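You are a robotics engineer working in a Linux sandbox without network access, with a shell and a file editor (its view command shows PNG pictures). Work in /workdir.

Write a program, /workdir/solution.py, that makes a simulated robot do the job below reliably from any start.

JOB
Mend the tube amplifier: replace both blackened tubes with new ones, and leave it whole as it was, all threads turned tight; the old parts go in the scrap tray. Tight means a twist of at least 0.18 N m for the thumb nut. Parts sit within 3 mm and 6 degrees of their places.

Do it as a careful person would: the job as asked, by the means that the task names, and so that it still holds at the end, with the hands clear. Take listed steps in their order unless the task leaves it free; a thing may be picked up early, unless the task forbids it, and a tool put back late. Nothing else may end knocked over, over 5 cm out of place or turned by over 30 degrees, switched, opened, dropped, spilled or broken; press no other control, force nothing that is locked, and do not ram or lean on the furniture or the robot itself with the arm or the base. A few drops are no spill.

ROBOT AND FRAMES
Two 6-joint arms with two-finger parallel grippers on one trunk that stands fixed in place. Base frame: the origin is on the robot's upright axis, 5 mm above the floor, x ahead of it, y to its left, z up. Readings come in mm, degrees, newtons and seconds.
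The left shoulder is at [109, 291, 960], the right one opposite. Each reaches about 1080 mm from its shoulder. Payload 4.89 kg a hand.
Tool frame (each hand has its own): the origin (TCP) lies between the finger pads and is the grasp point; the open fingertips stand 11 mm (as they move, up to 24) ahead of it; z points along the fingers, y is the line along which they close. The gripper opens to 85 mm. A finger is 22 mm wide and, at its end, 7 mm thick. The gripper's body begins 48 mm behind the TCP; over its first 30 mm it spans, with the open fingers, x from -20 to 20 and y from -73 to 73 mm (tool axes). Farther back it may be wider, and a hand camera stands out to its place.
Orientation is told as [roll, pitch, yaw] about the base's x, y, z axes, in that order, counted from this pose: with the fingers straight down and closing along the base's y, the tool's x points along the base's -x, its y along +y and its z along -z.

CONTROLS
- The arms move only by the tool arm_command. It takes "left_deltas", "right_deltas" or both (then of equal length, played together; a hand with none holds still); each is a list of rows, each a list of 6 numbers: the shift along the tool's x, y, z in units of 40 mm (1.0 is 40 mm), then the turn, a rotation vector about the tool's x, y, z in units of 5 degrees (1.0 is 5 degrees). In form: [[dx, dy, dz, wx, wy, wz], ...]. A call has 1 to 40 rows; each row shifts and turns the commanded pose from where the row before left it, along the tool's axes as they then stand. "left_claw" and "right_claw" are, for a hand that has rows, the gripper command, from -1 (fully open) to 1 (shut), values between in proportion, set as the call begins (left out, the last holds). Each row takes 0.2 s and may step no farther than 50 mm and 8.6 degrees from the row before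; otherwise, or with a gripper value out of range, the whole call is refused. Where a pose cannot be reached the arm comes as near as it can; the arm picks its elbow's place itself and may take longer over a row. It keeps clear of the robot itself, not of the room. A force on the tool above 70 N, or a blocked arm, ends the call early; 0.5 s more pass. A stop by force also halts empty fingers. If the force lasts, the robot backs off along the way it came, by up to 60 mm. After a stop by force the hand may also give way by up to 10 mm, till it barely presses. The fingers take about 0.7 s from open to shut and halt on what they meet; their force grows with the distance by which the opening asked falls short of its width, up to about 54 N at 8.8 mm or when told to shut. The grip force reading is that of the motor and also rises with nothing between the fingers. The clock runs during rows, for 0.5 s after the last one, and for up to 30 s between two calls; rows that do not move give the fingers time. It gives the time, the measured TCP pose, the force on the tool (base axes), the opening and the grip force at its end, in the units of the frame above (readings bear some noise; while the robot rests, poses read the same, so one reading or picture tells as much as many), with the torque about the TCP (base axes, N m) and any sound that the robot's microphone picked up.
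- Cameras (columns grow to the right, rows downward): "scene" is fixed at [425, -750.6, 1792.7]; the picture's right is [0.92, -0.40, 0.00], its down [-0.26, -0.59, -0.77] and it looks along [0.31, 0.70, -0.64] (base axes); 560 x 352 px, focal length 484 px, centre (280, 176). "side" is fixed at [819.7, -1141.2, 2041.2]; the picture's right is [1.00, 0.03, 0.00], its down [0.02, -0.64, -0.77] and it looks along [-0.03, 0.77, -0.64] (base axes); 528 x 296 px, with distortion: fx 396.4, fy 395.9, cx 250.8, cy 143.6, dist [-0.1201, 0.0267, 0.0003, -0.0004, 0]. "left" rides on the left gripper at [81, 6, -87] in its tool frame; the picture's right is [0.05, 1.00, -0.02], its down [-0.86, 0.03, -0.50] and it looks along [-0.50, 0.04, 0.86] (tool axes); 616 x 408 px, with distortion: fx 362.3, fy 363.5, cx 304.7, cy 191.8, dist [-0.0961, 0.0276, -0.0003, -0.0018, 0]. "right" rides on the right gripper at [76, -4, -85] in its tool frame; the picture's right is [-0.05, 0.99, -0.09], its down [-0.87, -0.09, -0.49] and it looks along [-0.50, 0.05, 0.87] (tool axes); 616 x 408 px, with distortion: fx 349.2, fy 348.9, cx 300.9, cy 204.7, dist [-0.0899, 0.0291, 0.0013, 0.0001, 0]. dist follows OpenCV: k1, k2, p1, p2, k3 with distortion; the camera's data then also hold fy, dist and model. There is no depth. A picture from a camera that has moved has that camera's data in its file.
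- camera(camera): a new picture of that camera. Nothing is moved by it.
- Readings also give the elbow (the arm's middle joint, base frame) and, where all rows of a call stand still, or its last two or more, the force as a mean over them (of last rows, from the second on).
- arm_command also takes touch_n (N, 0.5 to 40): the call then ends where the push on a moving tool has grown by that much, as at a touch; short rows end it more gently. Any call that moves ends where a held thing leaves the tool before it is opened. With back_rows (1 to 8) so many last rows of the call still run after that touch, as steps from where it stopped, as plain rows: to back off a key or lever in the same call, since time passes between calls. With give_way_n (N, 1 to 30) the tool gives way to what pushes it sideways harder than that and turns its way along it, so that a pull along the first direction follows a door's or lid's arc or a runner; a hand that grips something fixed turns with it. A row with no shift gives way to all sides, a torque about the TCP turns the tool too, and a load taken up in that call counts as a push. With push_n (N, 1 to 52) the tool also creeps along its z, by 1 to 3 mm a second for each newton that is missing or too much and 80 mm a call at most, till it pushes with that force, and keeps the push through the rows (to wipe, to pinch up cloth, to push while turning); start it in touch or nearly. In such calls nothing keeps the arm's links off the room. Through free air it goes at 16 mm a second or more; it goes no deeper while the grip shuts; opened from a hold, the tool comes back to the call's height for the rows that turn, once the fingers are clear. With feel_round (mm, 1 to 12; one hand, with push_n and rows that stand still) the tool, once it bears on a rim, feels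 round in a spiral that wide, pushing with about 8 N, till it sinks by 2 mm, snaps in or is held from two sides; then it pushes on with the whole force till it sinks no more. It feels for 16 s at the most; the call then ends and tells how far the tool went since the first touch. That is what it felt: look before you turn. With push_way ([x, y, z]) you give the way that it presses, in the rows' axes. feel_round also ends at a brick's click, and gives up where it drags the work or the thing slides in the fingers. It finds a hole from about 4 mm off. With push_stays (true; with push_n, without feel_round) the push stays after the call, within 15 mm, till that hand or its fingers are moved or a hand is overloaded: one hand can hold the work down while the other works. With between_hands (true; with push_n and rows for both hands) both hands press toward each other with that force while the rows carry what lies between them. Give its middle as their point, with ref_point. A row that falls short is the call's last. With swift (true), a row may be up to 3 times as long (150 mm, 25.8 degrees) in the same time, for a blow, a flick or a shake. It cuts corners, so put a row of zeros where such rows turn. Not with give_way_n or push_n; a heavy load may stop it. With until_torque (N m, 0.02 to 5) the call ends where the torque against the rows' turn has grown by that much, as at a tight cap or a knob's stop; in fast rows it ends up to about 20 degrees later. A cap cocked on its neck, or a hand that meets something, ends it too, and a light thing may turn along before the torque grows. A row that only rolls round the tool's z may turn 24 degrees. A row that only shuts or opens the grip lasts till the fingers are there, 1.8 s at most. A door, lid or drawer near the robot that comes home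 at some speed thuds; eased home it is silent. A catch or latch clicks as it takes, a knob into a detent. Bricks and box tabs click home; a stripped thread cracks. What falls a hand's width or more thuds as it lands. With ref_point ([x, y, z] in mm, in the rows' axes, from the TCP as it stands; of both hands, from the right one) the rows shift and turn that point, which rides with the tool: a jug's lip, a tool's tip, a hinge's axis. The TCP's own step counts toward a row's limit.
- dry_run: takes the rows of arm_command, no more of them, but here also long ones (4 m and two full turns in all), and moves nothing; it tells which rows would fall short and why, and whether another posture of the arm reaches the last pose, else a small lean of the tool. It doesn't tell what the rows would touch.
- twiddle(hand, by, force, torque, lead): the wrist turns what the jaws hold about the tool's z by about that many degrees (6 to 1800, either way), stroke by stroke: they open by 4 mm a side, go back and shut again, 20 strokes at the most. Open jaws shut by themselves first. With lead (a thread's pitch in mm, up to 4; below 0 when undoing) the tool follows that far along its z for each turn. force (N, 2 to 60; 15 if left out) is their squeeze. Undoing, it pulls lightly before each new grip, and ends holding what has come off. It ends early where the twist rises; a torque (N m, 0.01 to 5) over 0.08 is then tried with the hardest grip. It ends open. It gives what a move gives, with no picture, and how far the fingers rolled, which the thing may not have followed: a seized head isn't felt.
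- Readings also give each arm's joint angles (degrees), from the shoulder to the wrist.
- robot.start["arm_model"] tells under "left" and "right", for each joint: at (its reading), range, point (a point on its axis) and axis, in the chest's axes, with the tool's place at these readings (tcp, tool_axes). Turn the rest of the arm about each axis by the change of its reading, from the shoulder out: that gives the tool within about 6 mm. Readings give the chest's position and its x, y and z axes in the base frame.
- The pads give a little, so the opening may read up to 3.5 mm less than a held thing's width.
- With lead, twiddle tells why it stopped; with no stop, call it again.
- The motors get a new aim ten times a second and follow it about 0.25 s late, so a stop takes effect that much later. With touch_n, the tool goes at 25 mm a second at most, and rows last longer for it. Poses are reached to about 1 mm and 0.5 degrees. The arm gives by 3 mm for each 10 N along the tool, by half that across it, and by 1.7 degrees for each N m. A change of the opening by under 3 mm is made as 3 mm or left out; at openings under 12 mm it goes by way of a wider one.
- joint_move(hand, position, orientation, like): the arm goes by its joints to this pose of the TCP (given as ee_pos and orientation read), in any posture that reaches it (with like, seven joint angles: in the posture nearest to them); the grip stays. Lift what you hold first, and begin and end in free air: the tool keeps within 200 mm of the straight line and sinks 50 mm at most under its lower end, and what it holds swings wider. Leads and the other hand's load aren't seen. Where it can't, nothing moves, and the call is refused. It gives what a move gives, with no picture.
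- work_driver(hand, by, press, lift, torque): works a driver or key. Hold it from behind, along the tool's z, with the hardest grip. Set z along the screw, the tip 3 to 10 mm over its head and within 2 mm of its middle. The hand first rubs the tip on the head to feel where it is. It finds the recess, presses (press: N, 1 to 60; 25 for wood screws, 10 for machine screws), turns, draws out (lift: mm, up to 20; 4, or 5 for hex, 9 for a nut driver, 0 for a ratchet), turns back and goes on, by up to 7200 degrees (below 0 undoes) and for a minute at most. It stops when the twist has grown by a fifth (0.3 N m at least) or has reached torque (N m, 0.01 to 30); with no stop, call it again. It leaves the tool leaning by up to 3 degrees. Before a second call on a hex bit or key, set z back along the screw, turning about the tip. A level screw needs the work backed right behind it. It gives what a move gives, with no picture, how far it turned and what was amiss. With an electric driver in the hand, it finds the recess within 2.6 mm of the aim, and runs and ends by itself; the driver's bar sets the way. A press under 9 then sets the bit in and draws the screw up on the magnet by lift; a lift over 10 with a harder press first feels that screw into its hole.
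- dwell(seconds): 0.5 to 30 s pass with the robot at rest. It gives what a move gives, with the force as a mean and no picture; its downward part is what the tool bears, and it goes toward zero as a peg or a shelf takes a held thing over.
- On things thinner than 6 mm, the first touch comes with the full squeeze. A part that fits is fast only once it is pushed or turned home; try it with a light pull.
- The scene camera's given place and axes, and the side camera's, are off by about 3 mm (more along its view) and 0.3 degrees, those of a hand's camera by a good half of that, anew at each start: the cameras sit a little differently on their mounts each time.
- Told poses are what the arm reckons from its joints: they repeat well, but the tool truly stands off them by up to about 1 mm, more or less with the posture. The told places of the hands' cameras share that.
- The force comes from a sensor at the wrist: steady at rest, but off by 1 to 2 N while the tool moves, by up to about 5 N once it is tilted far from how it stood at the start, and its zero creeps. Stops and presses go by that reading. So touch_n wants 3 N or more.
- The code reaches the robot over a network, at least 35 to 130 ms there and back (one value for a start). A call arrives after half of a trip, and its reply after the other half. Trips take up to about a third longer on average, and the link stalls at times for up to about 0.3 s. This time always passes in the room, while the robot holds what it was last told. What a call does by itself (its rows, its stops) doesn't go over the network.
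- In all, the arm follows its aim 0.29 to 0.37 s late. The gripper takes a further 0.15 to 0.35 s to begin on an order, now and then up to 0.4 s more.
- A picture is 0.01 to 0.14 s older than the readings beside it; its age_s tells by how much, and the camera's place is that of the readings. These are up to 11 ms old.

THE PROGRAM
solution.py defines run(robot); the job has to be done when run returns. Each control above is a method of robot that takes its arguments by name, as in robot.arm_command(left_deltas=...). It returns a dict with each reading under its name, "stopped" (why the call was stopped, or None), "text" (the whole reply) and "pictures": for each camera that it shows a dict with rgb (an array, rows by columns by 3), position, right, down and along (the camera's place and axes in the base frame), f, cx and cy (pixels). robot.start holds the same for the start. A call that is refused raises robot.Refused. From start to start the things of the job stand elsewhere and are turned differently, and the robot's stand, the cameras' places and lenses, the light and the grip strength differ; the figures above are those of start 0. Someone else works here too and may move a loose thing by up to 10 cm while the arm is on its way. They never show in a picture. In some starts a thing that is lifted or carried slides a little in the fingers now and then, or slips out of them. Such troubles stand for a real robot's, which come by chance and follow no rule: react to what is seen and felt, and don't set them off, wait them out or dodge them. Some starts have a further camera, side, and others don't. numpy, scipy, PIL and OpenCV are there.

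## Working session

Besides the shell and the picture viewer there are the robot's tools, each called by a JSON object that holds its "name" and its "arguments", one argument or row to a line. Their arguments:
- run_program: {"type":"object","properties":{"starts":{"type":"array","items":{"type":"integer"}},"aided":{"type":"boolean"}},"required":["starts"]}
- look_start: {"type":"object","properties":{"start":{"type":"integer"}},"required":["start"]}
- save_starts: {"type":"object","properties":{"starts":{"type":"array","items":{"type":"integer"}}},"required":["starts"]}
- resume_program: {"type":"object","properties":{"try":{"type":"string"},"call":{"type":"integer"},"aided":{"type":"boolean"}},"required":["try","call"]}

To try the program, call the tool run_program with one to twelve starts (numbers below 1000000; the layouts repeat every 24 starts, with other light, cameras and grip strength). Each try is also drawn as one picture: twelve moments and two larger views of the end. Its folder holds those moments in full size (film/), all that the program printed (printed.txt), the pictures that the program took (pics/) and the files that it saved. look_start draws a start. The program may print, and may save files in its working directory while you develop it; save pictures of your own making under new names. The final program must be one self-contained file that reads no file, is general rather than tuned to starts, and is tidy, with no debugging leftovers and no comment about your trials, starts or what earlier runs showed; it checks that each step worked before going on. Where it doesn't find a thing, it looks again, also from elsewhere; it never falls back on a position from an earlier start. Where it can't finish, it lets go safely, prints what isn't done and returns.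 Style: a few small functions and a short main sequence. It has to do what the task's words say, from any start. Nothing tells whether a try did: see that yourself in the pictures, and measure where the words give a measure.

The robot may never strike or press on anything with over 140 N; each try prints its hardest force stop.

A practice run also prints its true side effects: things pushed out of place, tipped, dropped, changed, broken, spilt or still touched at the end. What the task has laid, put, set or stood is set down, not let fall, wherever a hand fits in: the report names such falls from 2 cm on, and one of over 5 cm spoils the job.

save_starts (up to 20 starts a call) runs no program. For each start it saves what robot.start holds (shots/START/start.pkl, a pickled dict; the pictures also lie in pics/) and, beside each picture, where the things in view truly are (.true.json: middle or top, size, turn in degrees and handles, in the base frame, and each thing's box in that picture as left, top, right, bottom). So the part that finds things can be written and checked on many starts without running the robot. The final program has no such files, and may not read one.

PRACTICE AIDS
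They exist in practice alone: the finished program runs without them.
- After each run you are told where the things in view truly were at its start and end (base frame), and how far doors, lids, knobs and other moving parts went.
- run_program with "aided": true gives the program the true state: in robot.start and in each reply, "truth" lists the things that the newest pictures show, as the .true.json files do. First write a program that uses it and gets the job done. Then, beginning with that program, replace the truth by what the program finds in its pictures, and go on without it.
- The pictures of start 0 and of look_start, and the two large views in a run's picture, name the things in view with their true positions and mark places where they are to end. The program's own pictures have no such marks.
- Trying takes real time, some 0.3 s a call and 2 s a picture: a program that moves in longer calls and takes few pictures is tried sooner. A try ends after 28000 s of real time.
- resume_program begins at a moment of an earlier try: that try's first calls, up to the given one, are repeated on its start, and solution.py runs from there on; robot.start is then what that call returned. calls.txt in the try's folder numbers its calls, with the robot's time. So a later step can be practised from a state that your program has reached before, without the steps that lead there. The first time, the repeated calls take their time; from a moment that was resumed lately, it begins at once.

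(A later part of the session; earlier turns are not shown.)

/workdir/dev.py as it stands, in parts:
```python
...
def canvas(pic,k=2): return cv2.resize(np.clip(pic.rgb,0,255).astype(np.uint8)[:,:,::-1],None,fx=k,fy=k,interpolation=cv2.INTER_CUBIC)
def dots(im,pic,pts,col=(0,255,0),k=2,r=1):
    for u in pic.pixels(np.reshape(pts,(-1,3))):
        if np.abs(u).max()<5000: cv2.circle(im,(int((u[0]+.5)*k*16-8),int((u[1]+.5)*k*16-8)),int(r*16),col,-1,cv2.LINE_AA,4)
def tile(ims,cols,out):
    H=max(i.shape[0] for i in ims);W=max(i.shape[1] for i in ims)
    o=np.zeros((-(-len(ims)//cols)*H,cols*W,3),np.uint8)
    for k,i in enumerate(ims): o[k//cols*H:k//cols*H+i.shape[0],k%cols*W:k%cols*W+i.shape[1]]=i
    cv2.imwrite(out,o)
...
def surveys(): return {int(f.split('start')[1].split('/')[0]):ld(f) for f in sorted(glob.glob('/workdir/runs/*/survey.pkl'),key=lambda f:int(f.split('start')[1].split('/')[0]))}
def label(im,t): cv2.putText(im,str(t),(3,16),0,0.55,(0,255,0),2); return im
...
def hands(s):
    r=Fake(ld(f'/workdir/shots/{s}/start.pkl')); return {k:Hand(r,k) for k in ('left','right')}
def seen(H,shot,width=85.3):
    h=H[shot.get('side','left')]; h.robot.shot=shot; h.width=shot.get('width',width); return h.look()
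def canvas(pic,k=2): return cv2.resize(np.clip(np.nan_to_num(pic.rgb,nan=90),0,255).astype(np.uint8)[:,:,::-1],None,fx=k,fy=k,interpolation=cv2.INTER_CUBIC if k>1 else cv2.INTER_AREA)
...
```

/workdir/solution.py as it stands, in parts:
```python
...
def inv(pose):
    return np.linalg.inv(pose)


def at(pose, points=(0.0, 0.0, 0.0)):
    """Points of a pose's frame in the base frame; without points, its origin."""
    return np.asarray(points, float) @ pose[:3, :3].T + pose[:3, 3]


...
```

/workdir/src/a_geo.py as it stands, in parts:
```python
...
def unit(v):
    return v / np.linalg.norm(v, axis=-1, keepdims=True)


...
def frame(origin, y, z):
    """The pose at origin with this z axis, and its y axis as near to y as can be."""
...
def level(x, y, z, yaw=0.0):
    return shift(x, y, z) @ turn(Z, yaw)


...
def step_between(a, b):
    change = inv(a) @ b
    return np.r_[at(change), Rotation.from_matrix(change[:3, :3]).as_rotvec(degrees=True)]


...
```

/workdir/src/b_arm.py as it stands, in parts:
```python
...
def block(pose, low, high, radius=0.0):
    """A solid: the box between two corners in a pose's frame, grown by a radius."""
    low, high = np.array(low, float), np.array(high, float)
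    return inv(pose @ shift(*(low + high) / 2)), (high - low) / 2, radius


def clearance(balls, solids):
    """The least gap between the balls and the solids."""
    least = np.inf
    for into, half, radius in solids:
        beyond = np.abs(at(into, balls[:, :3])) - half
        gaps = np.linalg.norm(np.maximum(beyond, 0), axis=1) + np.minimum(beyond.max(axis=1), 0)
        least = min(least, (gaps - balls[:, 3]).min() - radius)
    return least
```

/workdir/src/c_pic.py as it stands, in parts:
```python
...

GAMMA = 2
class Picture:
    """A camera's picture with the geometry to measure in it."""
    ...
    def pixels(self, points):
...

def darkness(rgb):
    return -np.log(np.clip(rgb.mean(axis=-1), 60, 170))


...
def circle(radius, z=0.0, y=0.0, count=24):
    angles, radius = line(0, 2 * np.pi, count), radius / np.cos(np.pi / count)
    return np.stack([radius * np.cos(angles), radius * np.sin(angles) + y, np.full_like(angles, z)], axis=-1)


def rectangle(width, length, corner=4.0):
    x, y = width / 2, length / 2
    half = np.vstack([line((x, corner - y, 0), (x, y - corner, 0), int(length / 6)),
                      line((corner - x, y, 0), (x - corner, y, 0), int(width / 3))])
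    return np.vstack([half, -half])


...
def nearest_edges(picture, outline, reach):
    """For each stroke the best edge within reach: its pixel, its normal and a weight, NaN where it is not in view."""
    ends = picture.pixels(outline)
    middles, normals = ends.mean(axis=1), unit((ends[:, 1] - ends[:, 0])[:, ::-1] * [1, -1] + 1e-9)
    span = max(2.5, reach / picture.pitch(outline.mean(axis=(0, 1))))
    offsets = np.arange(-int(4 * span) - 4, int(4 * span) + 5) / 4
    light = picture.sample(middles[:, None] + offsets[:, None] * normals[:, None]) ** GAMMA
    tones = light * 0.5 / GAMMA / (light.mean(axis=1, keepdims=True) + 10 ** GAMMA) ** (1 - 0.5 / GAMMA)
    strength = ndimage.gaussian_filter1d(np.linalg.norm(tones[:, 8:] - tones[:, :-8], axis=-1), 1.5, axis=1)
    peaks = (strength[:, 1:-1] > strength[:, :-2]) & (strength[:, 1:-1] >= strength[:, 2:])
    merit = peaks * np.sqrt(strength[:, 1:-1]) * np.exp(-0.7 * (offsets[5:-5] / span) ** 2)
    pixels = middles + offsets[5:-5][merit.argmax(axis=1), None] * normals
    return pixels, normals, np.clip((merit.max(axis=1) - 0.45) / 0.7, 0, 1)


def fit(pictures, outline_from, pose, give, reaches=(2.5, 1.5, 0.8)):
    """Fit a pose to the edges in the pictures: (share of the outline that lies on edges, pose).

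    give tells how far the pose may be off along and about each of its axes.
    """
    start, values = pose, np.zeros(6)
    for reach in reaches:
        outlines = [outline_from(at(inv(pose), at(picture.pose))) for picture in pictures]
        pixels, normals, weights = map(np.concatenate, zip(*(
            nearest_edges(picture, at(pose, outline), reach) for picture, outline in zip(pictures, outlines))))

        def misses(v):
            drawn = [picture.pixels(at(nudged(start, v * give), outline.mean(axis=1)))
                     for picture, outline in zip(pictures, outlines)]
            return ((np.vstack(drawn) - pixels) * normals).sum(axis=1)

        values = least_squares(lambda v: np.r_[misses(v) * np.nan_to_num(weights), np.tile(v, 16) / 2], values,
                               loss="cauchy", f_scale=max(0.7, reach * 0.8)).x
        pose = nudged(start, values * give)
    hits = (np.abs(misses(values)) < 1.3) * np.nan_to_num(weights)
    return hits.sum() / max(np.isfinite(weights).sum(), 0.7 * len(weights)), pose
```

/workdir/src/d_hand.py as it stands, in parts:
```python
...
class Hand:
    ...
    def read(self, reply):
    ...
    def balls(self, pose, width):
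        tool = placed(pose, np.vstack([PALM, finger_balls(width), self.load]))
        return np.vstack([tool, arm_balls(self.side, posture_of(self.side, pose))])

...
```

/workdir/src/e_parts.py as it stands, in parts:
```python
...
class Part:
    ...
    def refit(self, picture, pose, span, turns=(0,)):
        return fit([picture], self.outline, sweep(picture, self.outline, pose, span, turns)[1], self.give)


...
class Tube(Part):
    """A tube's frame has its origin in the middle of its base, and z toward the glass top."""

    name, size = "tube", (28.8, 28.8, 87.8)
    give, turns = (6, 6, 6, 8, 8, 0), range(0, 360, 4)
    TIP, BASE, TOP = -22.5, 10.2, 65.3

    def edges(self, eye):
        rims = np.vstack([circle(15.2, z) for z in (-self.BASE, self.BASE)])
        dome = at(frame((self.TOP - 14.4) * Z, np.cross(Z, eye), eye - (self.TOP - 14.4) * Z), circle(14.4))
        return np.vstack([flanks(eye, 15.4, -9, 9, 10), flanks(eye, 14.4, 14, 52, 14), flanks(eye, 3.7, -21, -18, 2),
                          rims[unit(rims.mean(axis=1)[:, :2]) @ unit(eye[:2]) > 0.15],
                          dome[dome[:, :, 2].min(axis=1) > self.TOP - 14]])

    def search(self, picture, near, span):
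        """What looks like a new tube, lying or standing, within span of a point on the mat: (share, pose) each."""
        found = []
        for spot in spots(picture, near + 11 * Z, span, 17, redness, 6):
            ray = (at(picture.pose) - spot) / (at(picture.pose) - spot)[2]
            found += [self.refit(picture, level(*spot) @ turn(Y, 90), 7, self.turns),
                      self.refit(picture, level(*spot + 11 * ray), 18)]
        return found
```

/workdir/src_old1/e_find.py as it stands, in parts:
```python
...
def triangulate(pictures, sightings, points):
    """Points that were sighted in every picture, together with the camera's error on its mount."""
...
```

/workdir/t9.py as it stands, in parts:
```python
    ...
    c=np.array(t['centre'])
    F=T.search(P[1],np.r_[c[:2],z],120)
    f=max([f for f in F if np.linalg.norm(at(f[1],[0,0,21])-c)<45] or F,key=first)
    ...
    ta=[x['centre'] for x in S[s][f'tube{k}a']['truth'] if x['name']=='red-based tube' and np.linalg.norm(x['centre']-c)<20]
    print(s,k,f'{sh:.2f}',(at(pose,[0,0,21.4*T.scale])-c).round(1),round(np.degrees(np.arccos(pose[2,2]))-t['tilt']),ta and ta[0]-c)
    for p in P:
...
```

View /workdir/v/a.png

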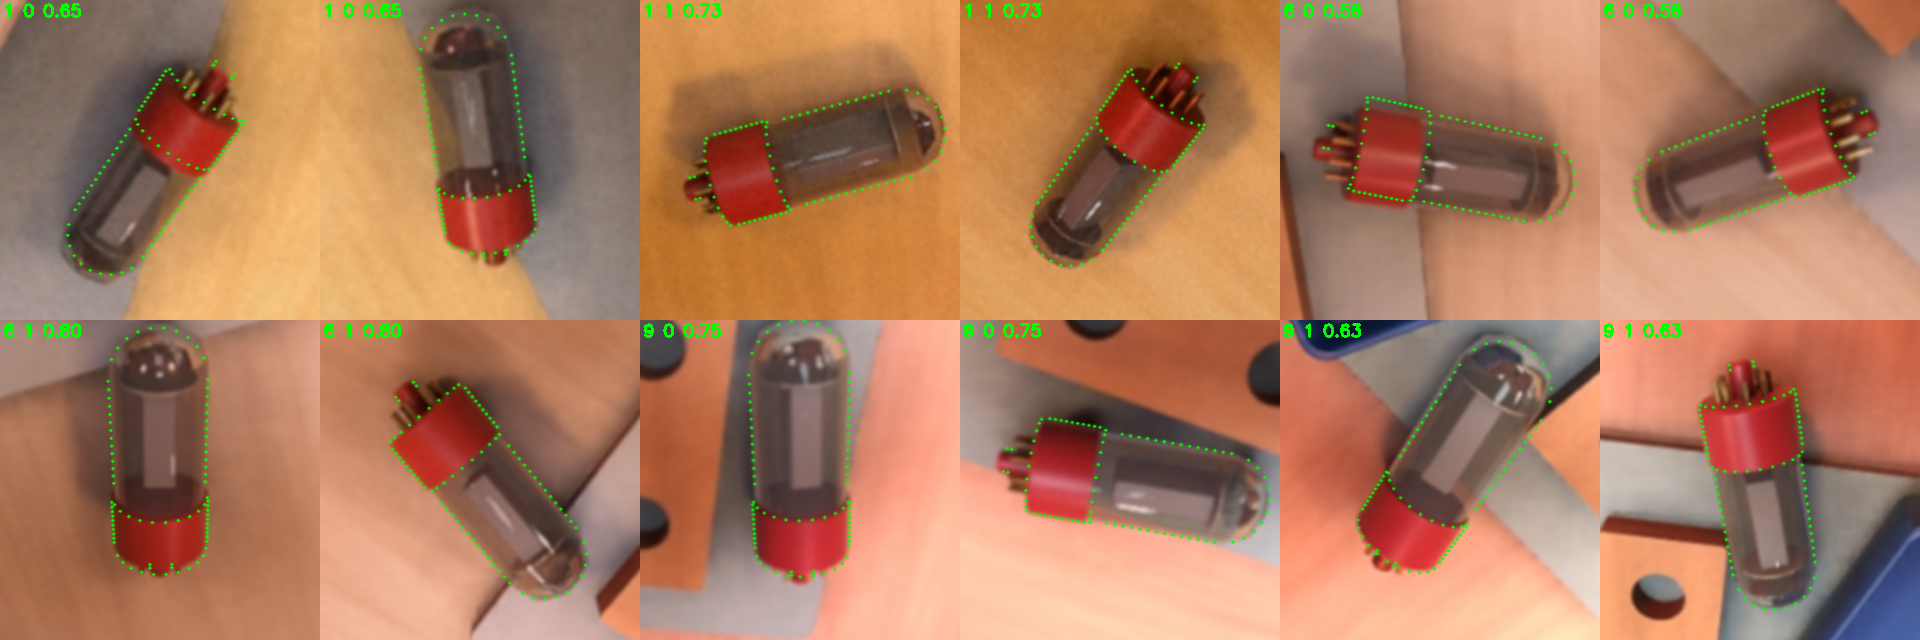

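```bash
cd /workdir && python - <<'EOF'
s=open('/workdir/src/c_pic.py').read()
s=s.replace("GAMMA = 2\n","").replace("** GAMMA\n","** 2\n").replace("light * 0.5 / GAMMA / (light.mean(axis=1, keepdims=True) + 10 ** GAMMA) ** (1 - 0.5 / GAMMA)","light / (light.mean(axis=1, keepdims=True) + 100) ** 0.75 / 4")
s=s.replace('''def darkness(rgb):''','''def triangulate(pictures, sightings):
    """The point where the lines of sight meet; sightings holds a point on each of them."""
    eyes = np.array([at(picture.pose) for picture in pictures])
    across = [np.eye(3) - np.outer(ray, ray) for ray in unit(sightings - eyes)]
    return np.linalg.solve(sum(across), sum(a @ eye for a, eye in zip(across, eyes)))


def darkness(rgb):''')
s=s.replace("reaches=(2.5, 1.5, 0.8)","reaches=(2.5, 2.0, 1.2, 0.8)").replace("f_scale=max(0.7, reach * 0.8)","f_scale=reach")
open('/workdir/src/c_pic.py','w').write(s)
s=open('/workdir/src/e_parts.py').read()
s=s.replace('''        dome = at(frame((self.TOP - 14.4) * Z, np.cross(Z, eye), eye - (self.TOP - 14.4) * Z), circle(14.4))
''','''        squash = np.array([1, 1, (self.TOP - self.SHOULDER) / 14.4])
        dome = at(frame(0 * Z, np.cross(Z, eye), (eye - self.SHOULDER * Z) / squash), circle(14.4)) * squash
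''').replace("dome[dome[:, :, 2].min(axis=1) > self.TOP - 14]","dome[dome[:, :, 2].min(axis=1) > 0] + self.SHOULDER * Z").replace("TIP, BASE, TOP = -22.5, 10.2, 65.3","TIP, BASE, SHOULDER, TOP = -22.5, 10.2, 53.5, 65.3")
open('/workdir/src/e_parts.py','w').write(s)
s=open('/workdir/t9.py').read()
a=s.index("    F=T.search(P[1]"); b=s.index("    ta=[")
s=s[:a]+'''    fs=[max([f for f in T.search(p,np.r_[c[:2],z],120) if np.linalg.norm(at(f[1],[0,0,21])-c)<45],key=first)[1] for p in P]
    a,b=(triangulate(P,[at(f,h*Z) for f in fs]) for h in (0,55))
    sh,pose=fit(P,T.outline,frame(a,fs[0][:3,1],b-a),T.give)
'''+s[b:]
s=s.replace(",ta and ta[0]-c)",",end=' | ')")
open('/workdir/t9.py','w').write(s)
EOF
python t9.py 2>/dev/null
```

```text
1 0 0.77 [-0.1  0.2  0.9] -1 | 1 1 0.76 [-0.1  0.  -1. ] -1 | 2 0 0.73 [-0.9  0.7 -0.5] -3 | 2 1 0.72 [-0.5 -1.  -1.2] -3 | 4 0 0.83 [ 1.7  0.7 -1.2] 0 | 4 1 0.78 [ 0.9 -0.3 -1.2] -3 | 5 0 0.83 [ 0.4 -0.1 -0.8] 0 | 5 1 0.77 [ 0.7 -0.4  1.4] -3 | 6 0 0.75 [-1.3  0.2 -2.9] 4 | 6 1 0.79 [-0.5 -1.3  0.8] -2 | 9 0 0.75 [-0.7 -0.5  2. ] -2 | 9 1 0.63 [ 0.5 -0.7  1.4] -3 | 11 0 0.71 [ 1.5  0.4 -0.1] 2 | 11 1 0.79 [-0.   0.5  0.4] -4 | 13 0 0.68 [-1.8  0.9 -1.6] 4 | 13 1 0.60 [ 1.1  0.3 -0.2] -4 | 14 0 0.81 [ 0.6 -0.5 -1.1] -1 | 14 1 0.71 [-1.1 -0.1  0.1] 0 | 17 0 0.69 [1.4 0.7 0.2] 1 | 17 1 0.81 [0.8 0.7 2. ] -2 | 18 0 0.77 [-0.3 -0.3  0.4] -2 | 18 1 0.76 [0.2 0.6 0.7] -3 | 19 0 0.63 [0.1 0.3 0.3] 0 | 19 1 0.64 [ 0.9 -0.7  2.3] 1 | [-0.   -0.    0.15 -0.34  0.16] [0.2  0.35 0.63 0.47 0.33]
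```

```bash
cd /workdir && python - <<'EOF'
s=open('/workdir/src/b_arm.py').read()
a=s.index('def clearance')
s=s[:a]+'''def gaps(points, solids):
    """How far each point lies from the nearest solid."""
    intos, halves, radii = map(np.array, zip(*solids))
    beyond = np.abs(points @ intos[:, :3, :3].transpose(0, 2, 1) + intos[:, None, :3, 3]) - halves[:, None]
    outside = np.linalg.norm(np.maximum(beyond, 0), axis=2) + np.minimum(beyond.max(axis=2), 0)
    return (outside - radii[:, None]).min(axis=0)


def clearance(balls, solids):
    return (gaps(balls[:, :3], solids) - balls[:, 3]).min()
'''
open('/workdir/src/b_arm.py','w').write(s)
EOF
cat > t6.py <<'EOF'
from dev import *
S=surveys(); C=[]
for s,d in S.items():
    H=hands(s); N=np.array([t['centre'][:2]+[t['foot_top_z'][1]] for t in d['truth0'] if t['name']=='thumb nut'])
    ch=[t for t in d['truth0'] if t['name']=='amplifier chassis'][0]; N=N[np.argsort(np.linalg.norm(N-ch['centre'],axis=1))]
    P=[seen(H,d[t]) for t in ('nut0','nut1','nut2','amp')]
    x=[triangulate(P[:3],[at(max((Nut(k).refit(p,level(*q),6) for k in (.94,1,1.06)),key=first)[1]) for p in P[:3]]) for q in N]
    sc=np.linalg.norm((x[0]-x[1])[:2])/120.4
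    A=frame((x[0]+x[1])/2-13.5*Z,x[0]-x[1],Z)
    sh,B=fit(P[:3],lambda e:rectangle(54.4,157)*sc,A,(1,1,5,0,0,.5)); A[2,3]=B[2,3]
    print(s,f"{sc:.3f} {ch['size'][0]/252:.3f} {sh:.2f}",step_between(A,B)[[0,1,5]],round(A[2,3]-d['truth0'][0]['foot_top_z'][1],1),[round((q[2]-A[2,3])/sc,1) for q in x])
    C.append((s,sc,A,P))
def model(v):
    x0,x1,y0,y1,z,a,b,c,d,h,cw,cl=v
    return np.vstack([rectangle(x1-x0,y1-y0)+[(x0+x1)/2,(y0+y1)/2,z],*(rectangle(b-a,d-c)+[k*(a+b)/2,(c+d)/2,h] for k in (-1,1)),rectangle(cw,cl)])
v=np.array([-66,66,-89,162,-105,15,45,96,152,-54,54.4,157.])
sol=[block(np.eye(4),(-28,-79,-105),(28,79,-1)),block(np.eye(4),(-58,96,-105),(58,152,-57))]
for reach in (3,2,1):
    E=[]
    for s,sc,A,P in C:
        for p in P:
            o=model(v); m=o.mean(1); ray=unit(at(inv(A),at(p.pose))/sc-m)
            vis=gaps((m+np.arange(4,130,8)[:,None,None]*ray).reshape(-1,3),sol).reshape(-1,len(m)).min(0)>1
            px,n,w=nearest_edges(p,at(A,o*sc),reach); E.append((p,A,sc,px,n,np.nan_to_num(w)*vis))
    r=least_squares(lambda v:np.concatenate([((p.pixels(at(A,model2(v).mean(1)*sc))-px)*n).sum(1)*w for p,A,sc,px,n,w in E]),v,loss='cauchy') if (model2:=(lambda o0,J,v0:lambda v:o0+np.tensordot(v-v0,J,1))(model(v),np.array([(model(v+1e-6*e)-model(v))/1e-6 if model(v+1e-6*e).shape==model(v).shape else (model(v)-model(v-1e-6*e))/1e-6 for e in np.eye(12)]),v.copy())) else 0
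    v=r.x; print(v)
ims=[]
for s,sc,A,P in C[3:5]:
    for p in P[:3]:
        im=canvas(p,1); dots(im,p,at(A,model(v).mean(1)*sc),k=1,r=.8); ims.append(im)
tile(ims,3,'v/a.png')
tile([label(canvas(Picture(d['park']),.5),s) for s,d in S.items()],6,'v/b.png')
EOF
python t6.py
```

```text
1 0.971 0.972 0.87 [-0.07 -0.06  0.07] 0.5 [np.float64(14.4), np.float64(14.4)]
2 0.963 0.960 0.83 [-0.06 -0.11  0.03] -0.2 [np.float64(13.2), np.float64(13.4)]Traceback (most recent call last):
  File "/workdir/t6.py", line 5, in <module>
    ch=[t for t in d['truth0'] if t['name']=='amplifier chassis'][0]; N=N[np.argsort(np.linalg.norm(N-ch['centre'],axis=1))]
       ~~~~~~~~~~~~~~~~~~~~~~~~~~~~~~~~~~~~~~~~~~~~~~~~~~~~~~~~~~^^^
IndexError: list index out of range
```

View /workdir/v/a.png

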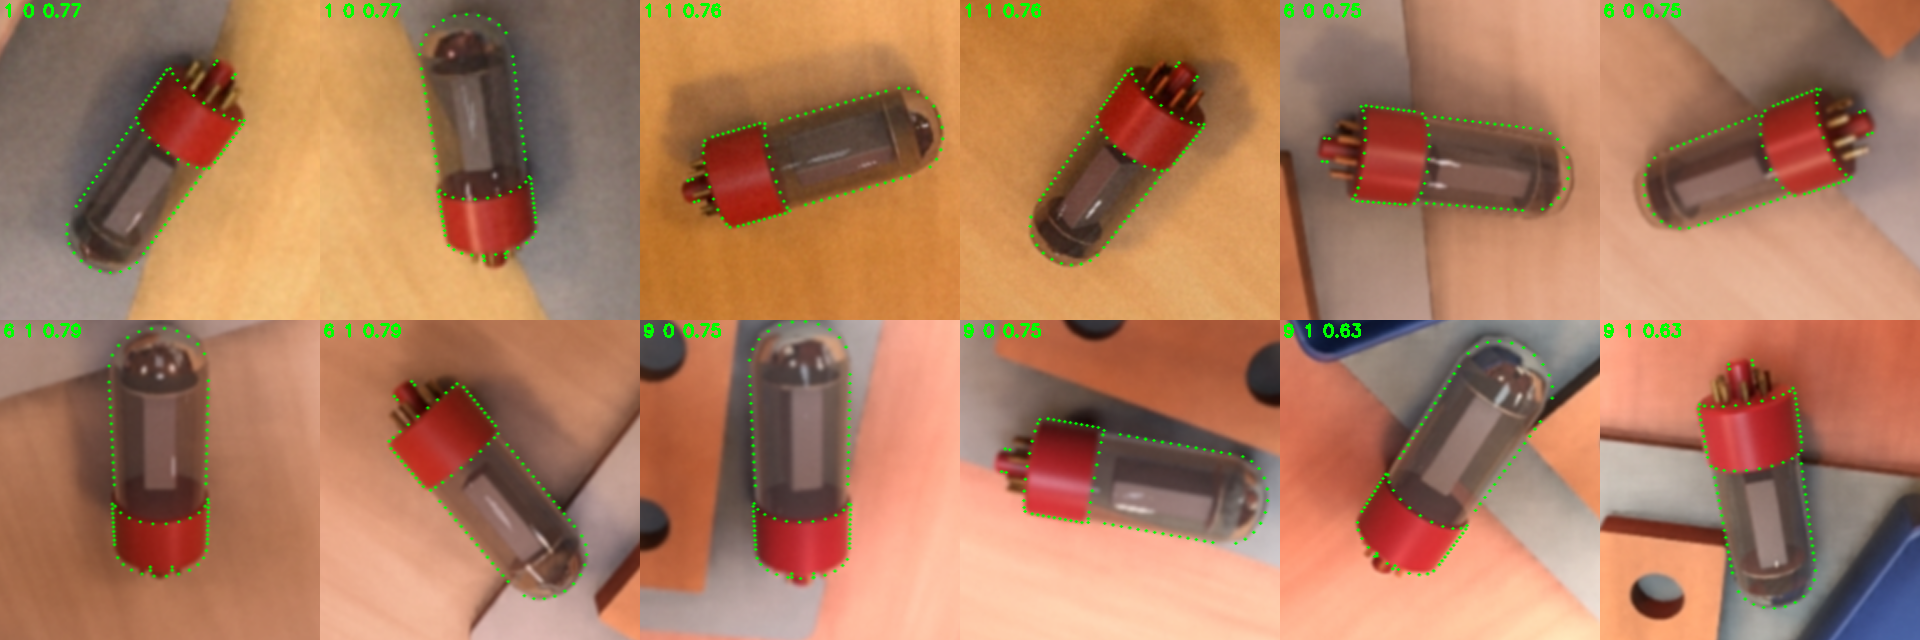

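View /workdir/v/b.png

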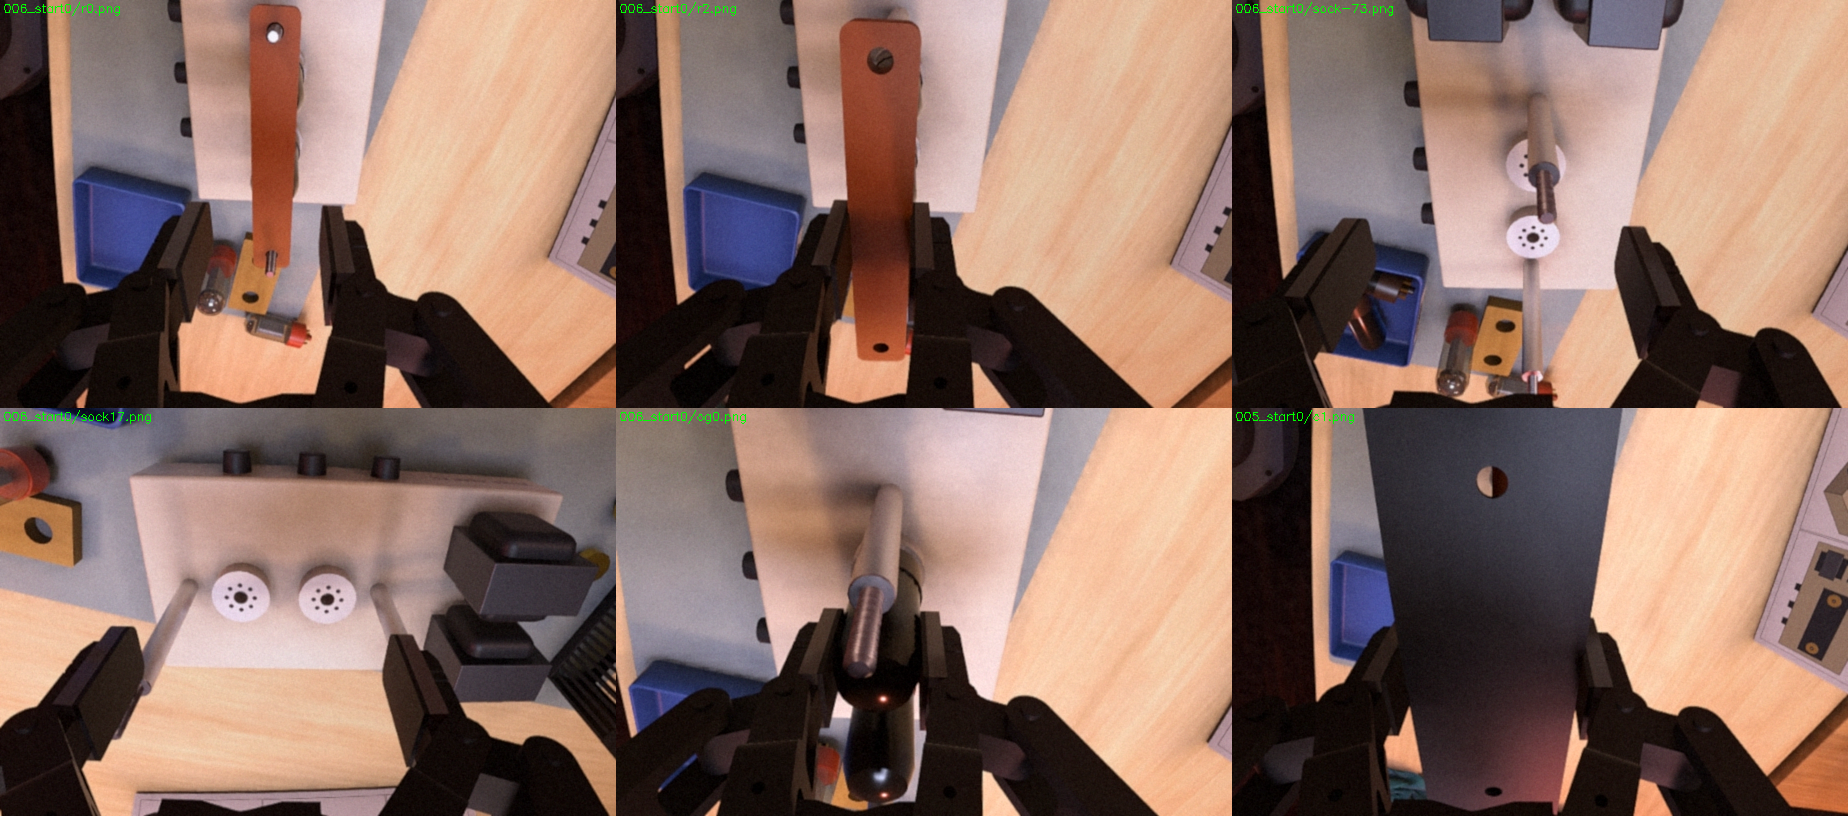

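```bash
cd /workdir && sed -i "s/ch=\[t for t in d\['truth0'\] if/ch=[t for t in d['truth0']+d['amp']['truth']+d['nut0']['truth']+d['nut1']['truth']+d['nut2']['truth']+d['park']['truth']+[dict(name='amplifier chassis',centre=[0,2000,0],size=[0])] if/; s/\[round((q\[2\]-A\[2,3\])\/sc,1) for q in x\]/np.round([(q[2]-A[2,3])\/sc for q in x],1)/" t6.py && python t6.py
```

```text
1 0.971 0.972 0.87 [-0.07 -0.06  0.07] 0.5 [14.4 14.4]
2 0.963 0.960 0.83 [-0.06 -0.11  0.03] -0.2 [13.2 13.4]
4 1.035 1.032 0.88 [-0.05 -0.09  0.05] -0.5 [13.  12.6]
5 1.014 1.016 0.87 [-0.03 -0.18  0.01] 0.1 [13.8 13.7]
6 0.993 0.992 0.90 [-0.09 -0.01  0.01] 0.6 [12.8 13.7]
9 1.004 1.008 0.72 [-0.23  0.08  0.11] 1.4 [14.1 12.3]
11 0.960 0.956 0.69 [-0.43  0.01  0.16] -0.2 [13.6 14. ]
13 0.957 0.960 0.72 [-0.17 -0.45  0.17] 0.4 [12.6 12.2]
14 1.016 1.016 0.84 [-0.04 -0.12  0.02] -0.5 [13.5 13.6]
17 0.966 0.960 0.84 [-0.03  0.03 -0.06] -3.3 [12.7 12.5]
18 0.960 0.960 0.83 [-0.01 -0.01 -0.03] 1.2 [12.4 13.2]
19 0.980 0.980 0.79 [0.02 0.24 0.09] 1.3 [12.2 13.8]
[ -67.12   67.32  -87.1   163.58 -106.8    16.92   45.06   94.78  152.12  -52.82   54.4   157.24]
[ -67.18   67.42  -87.04  163.75 -107.16   17.13   45.06   94.35  153.73  -52.69   54.4   157.24]
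[ -67.19   67.42  -87.04  163.77 -107.18   17.11   45.06   94.07  154.96  -52.5    54.4   157.22]
```

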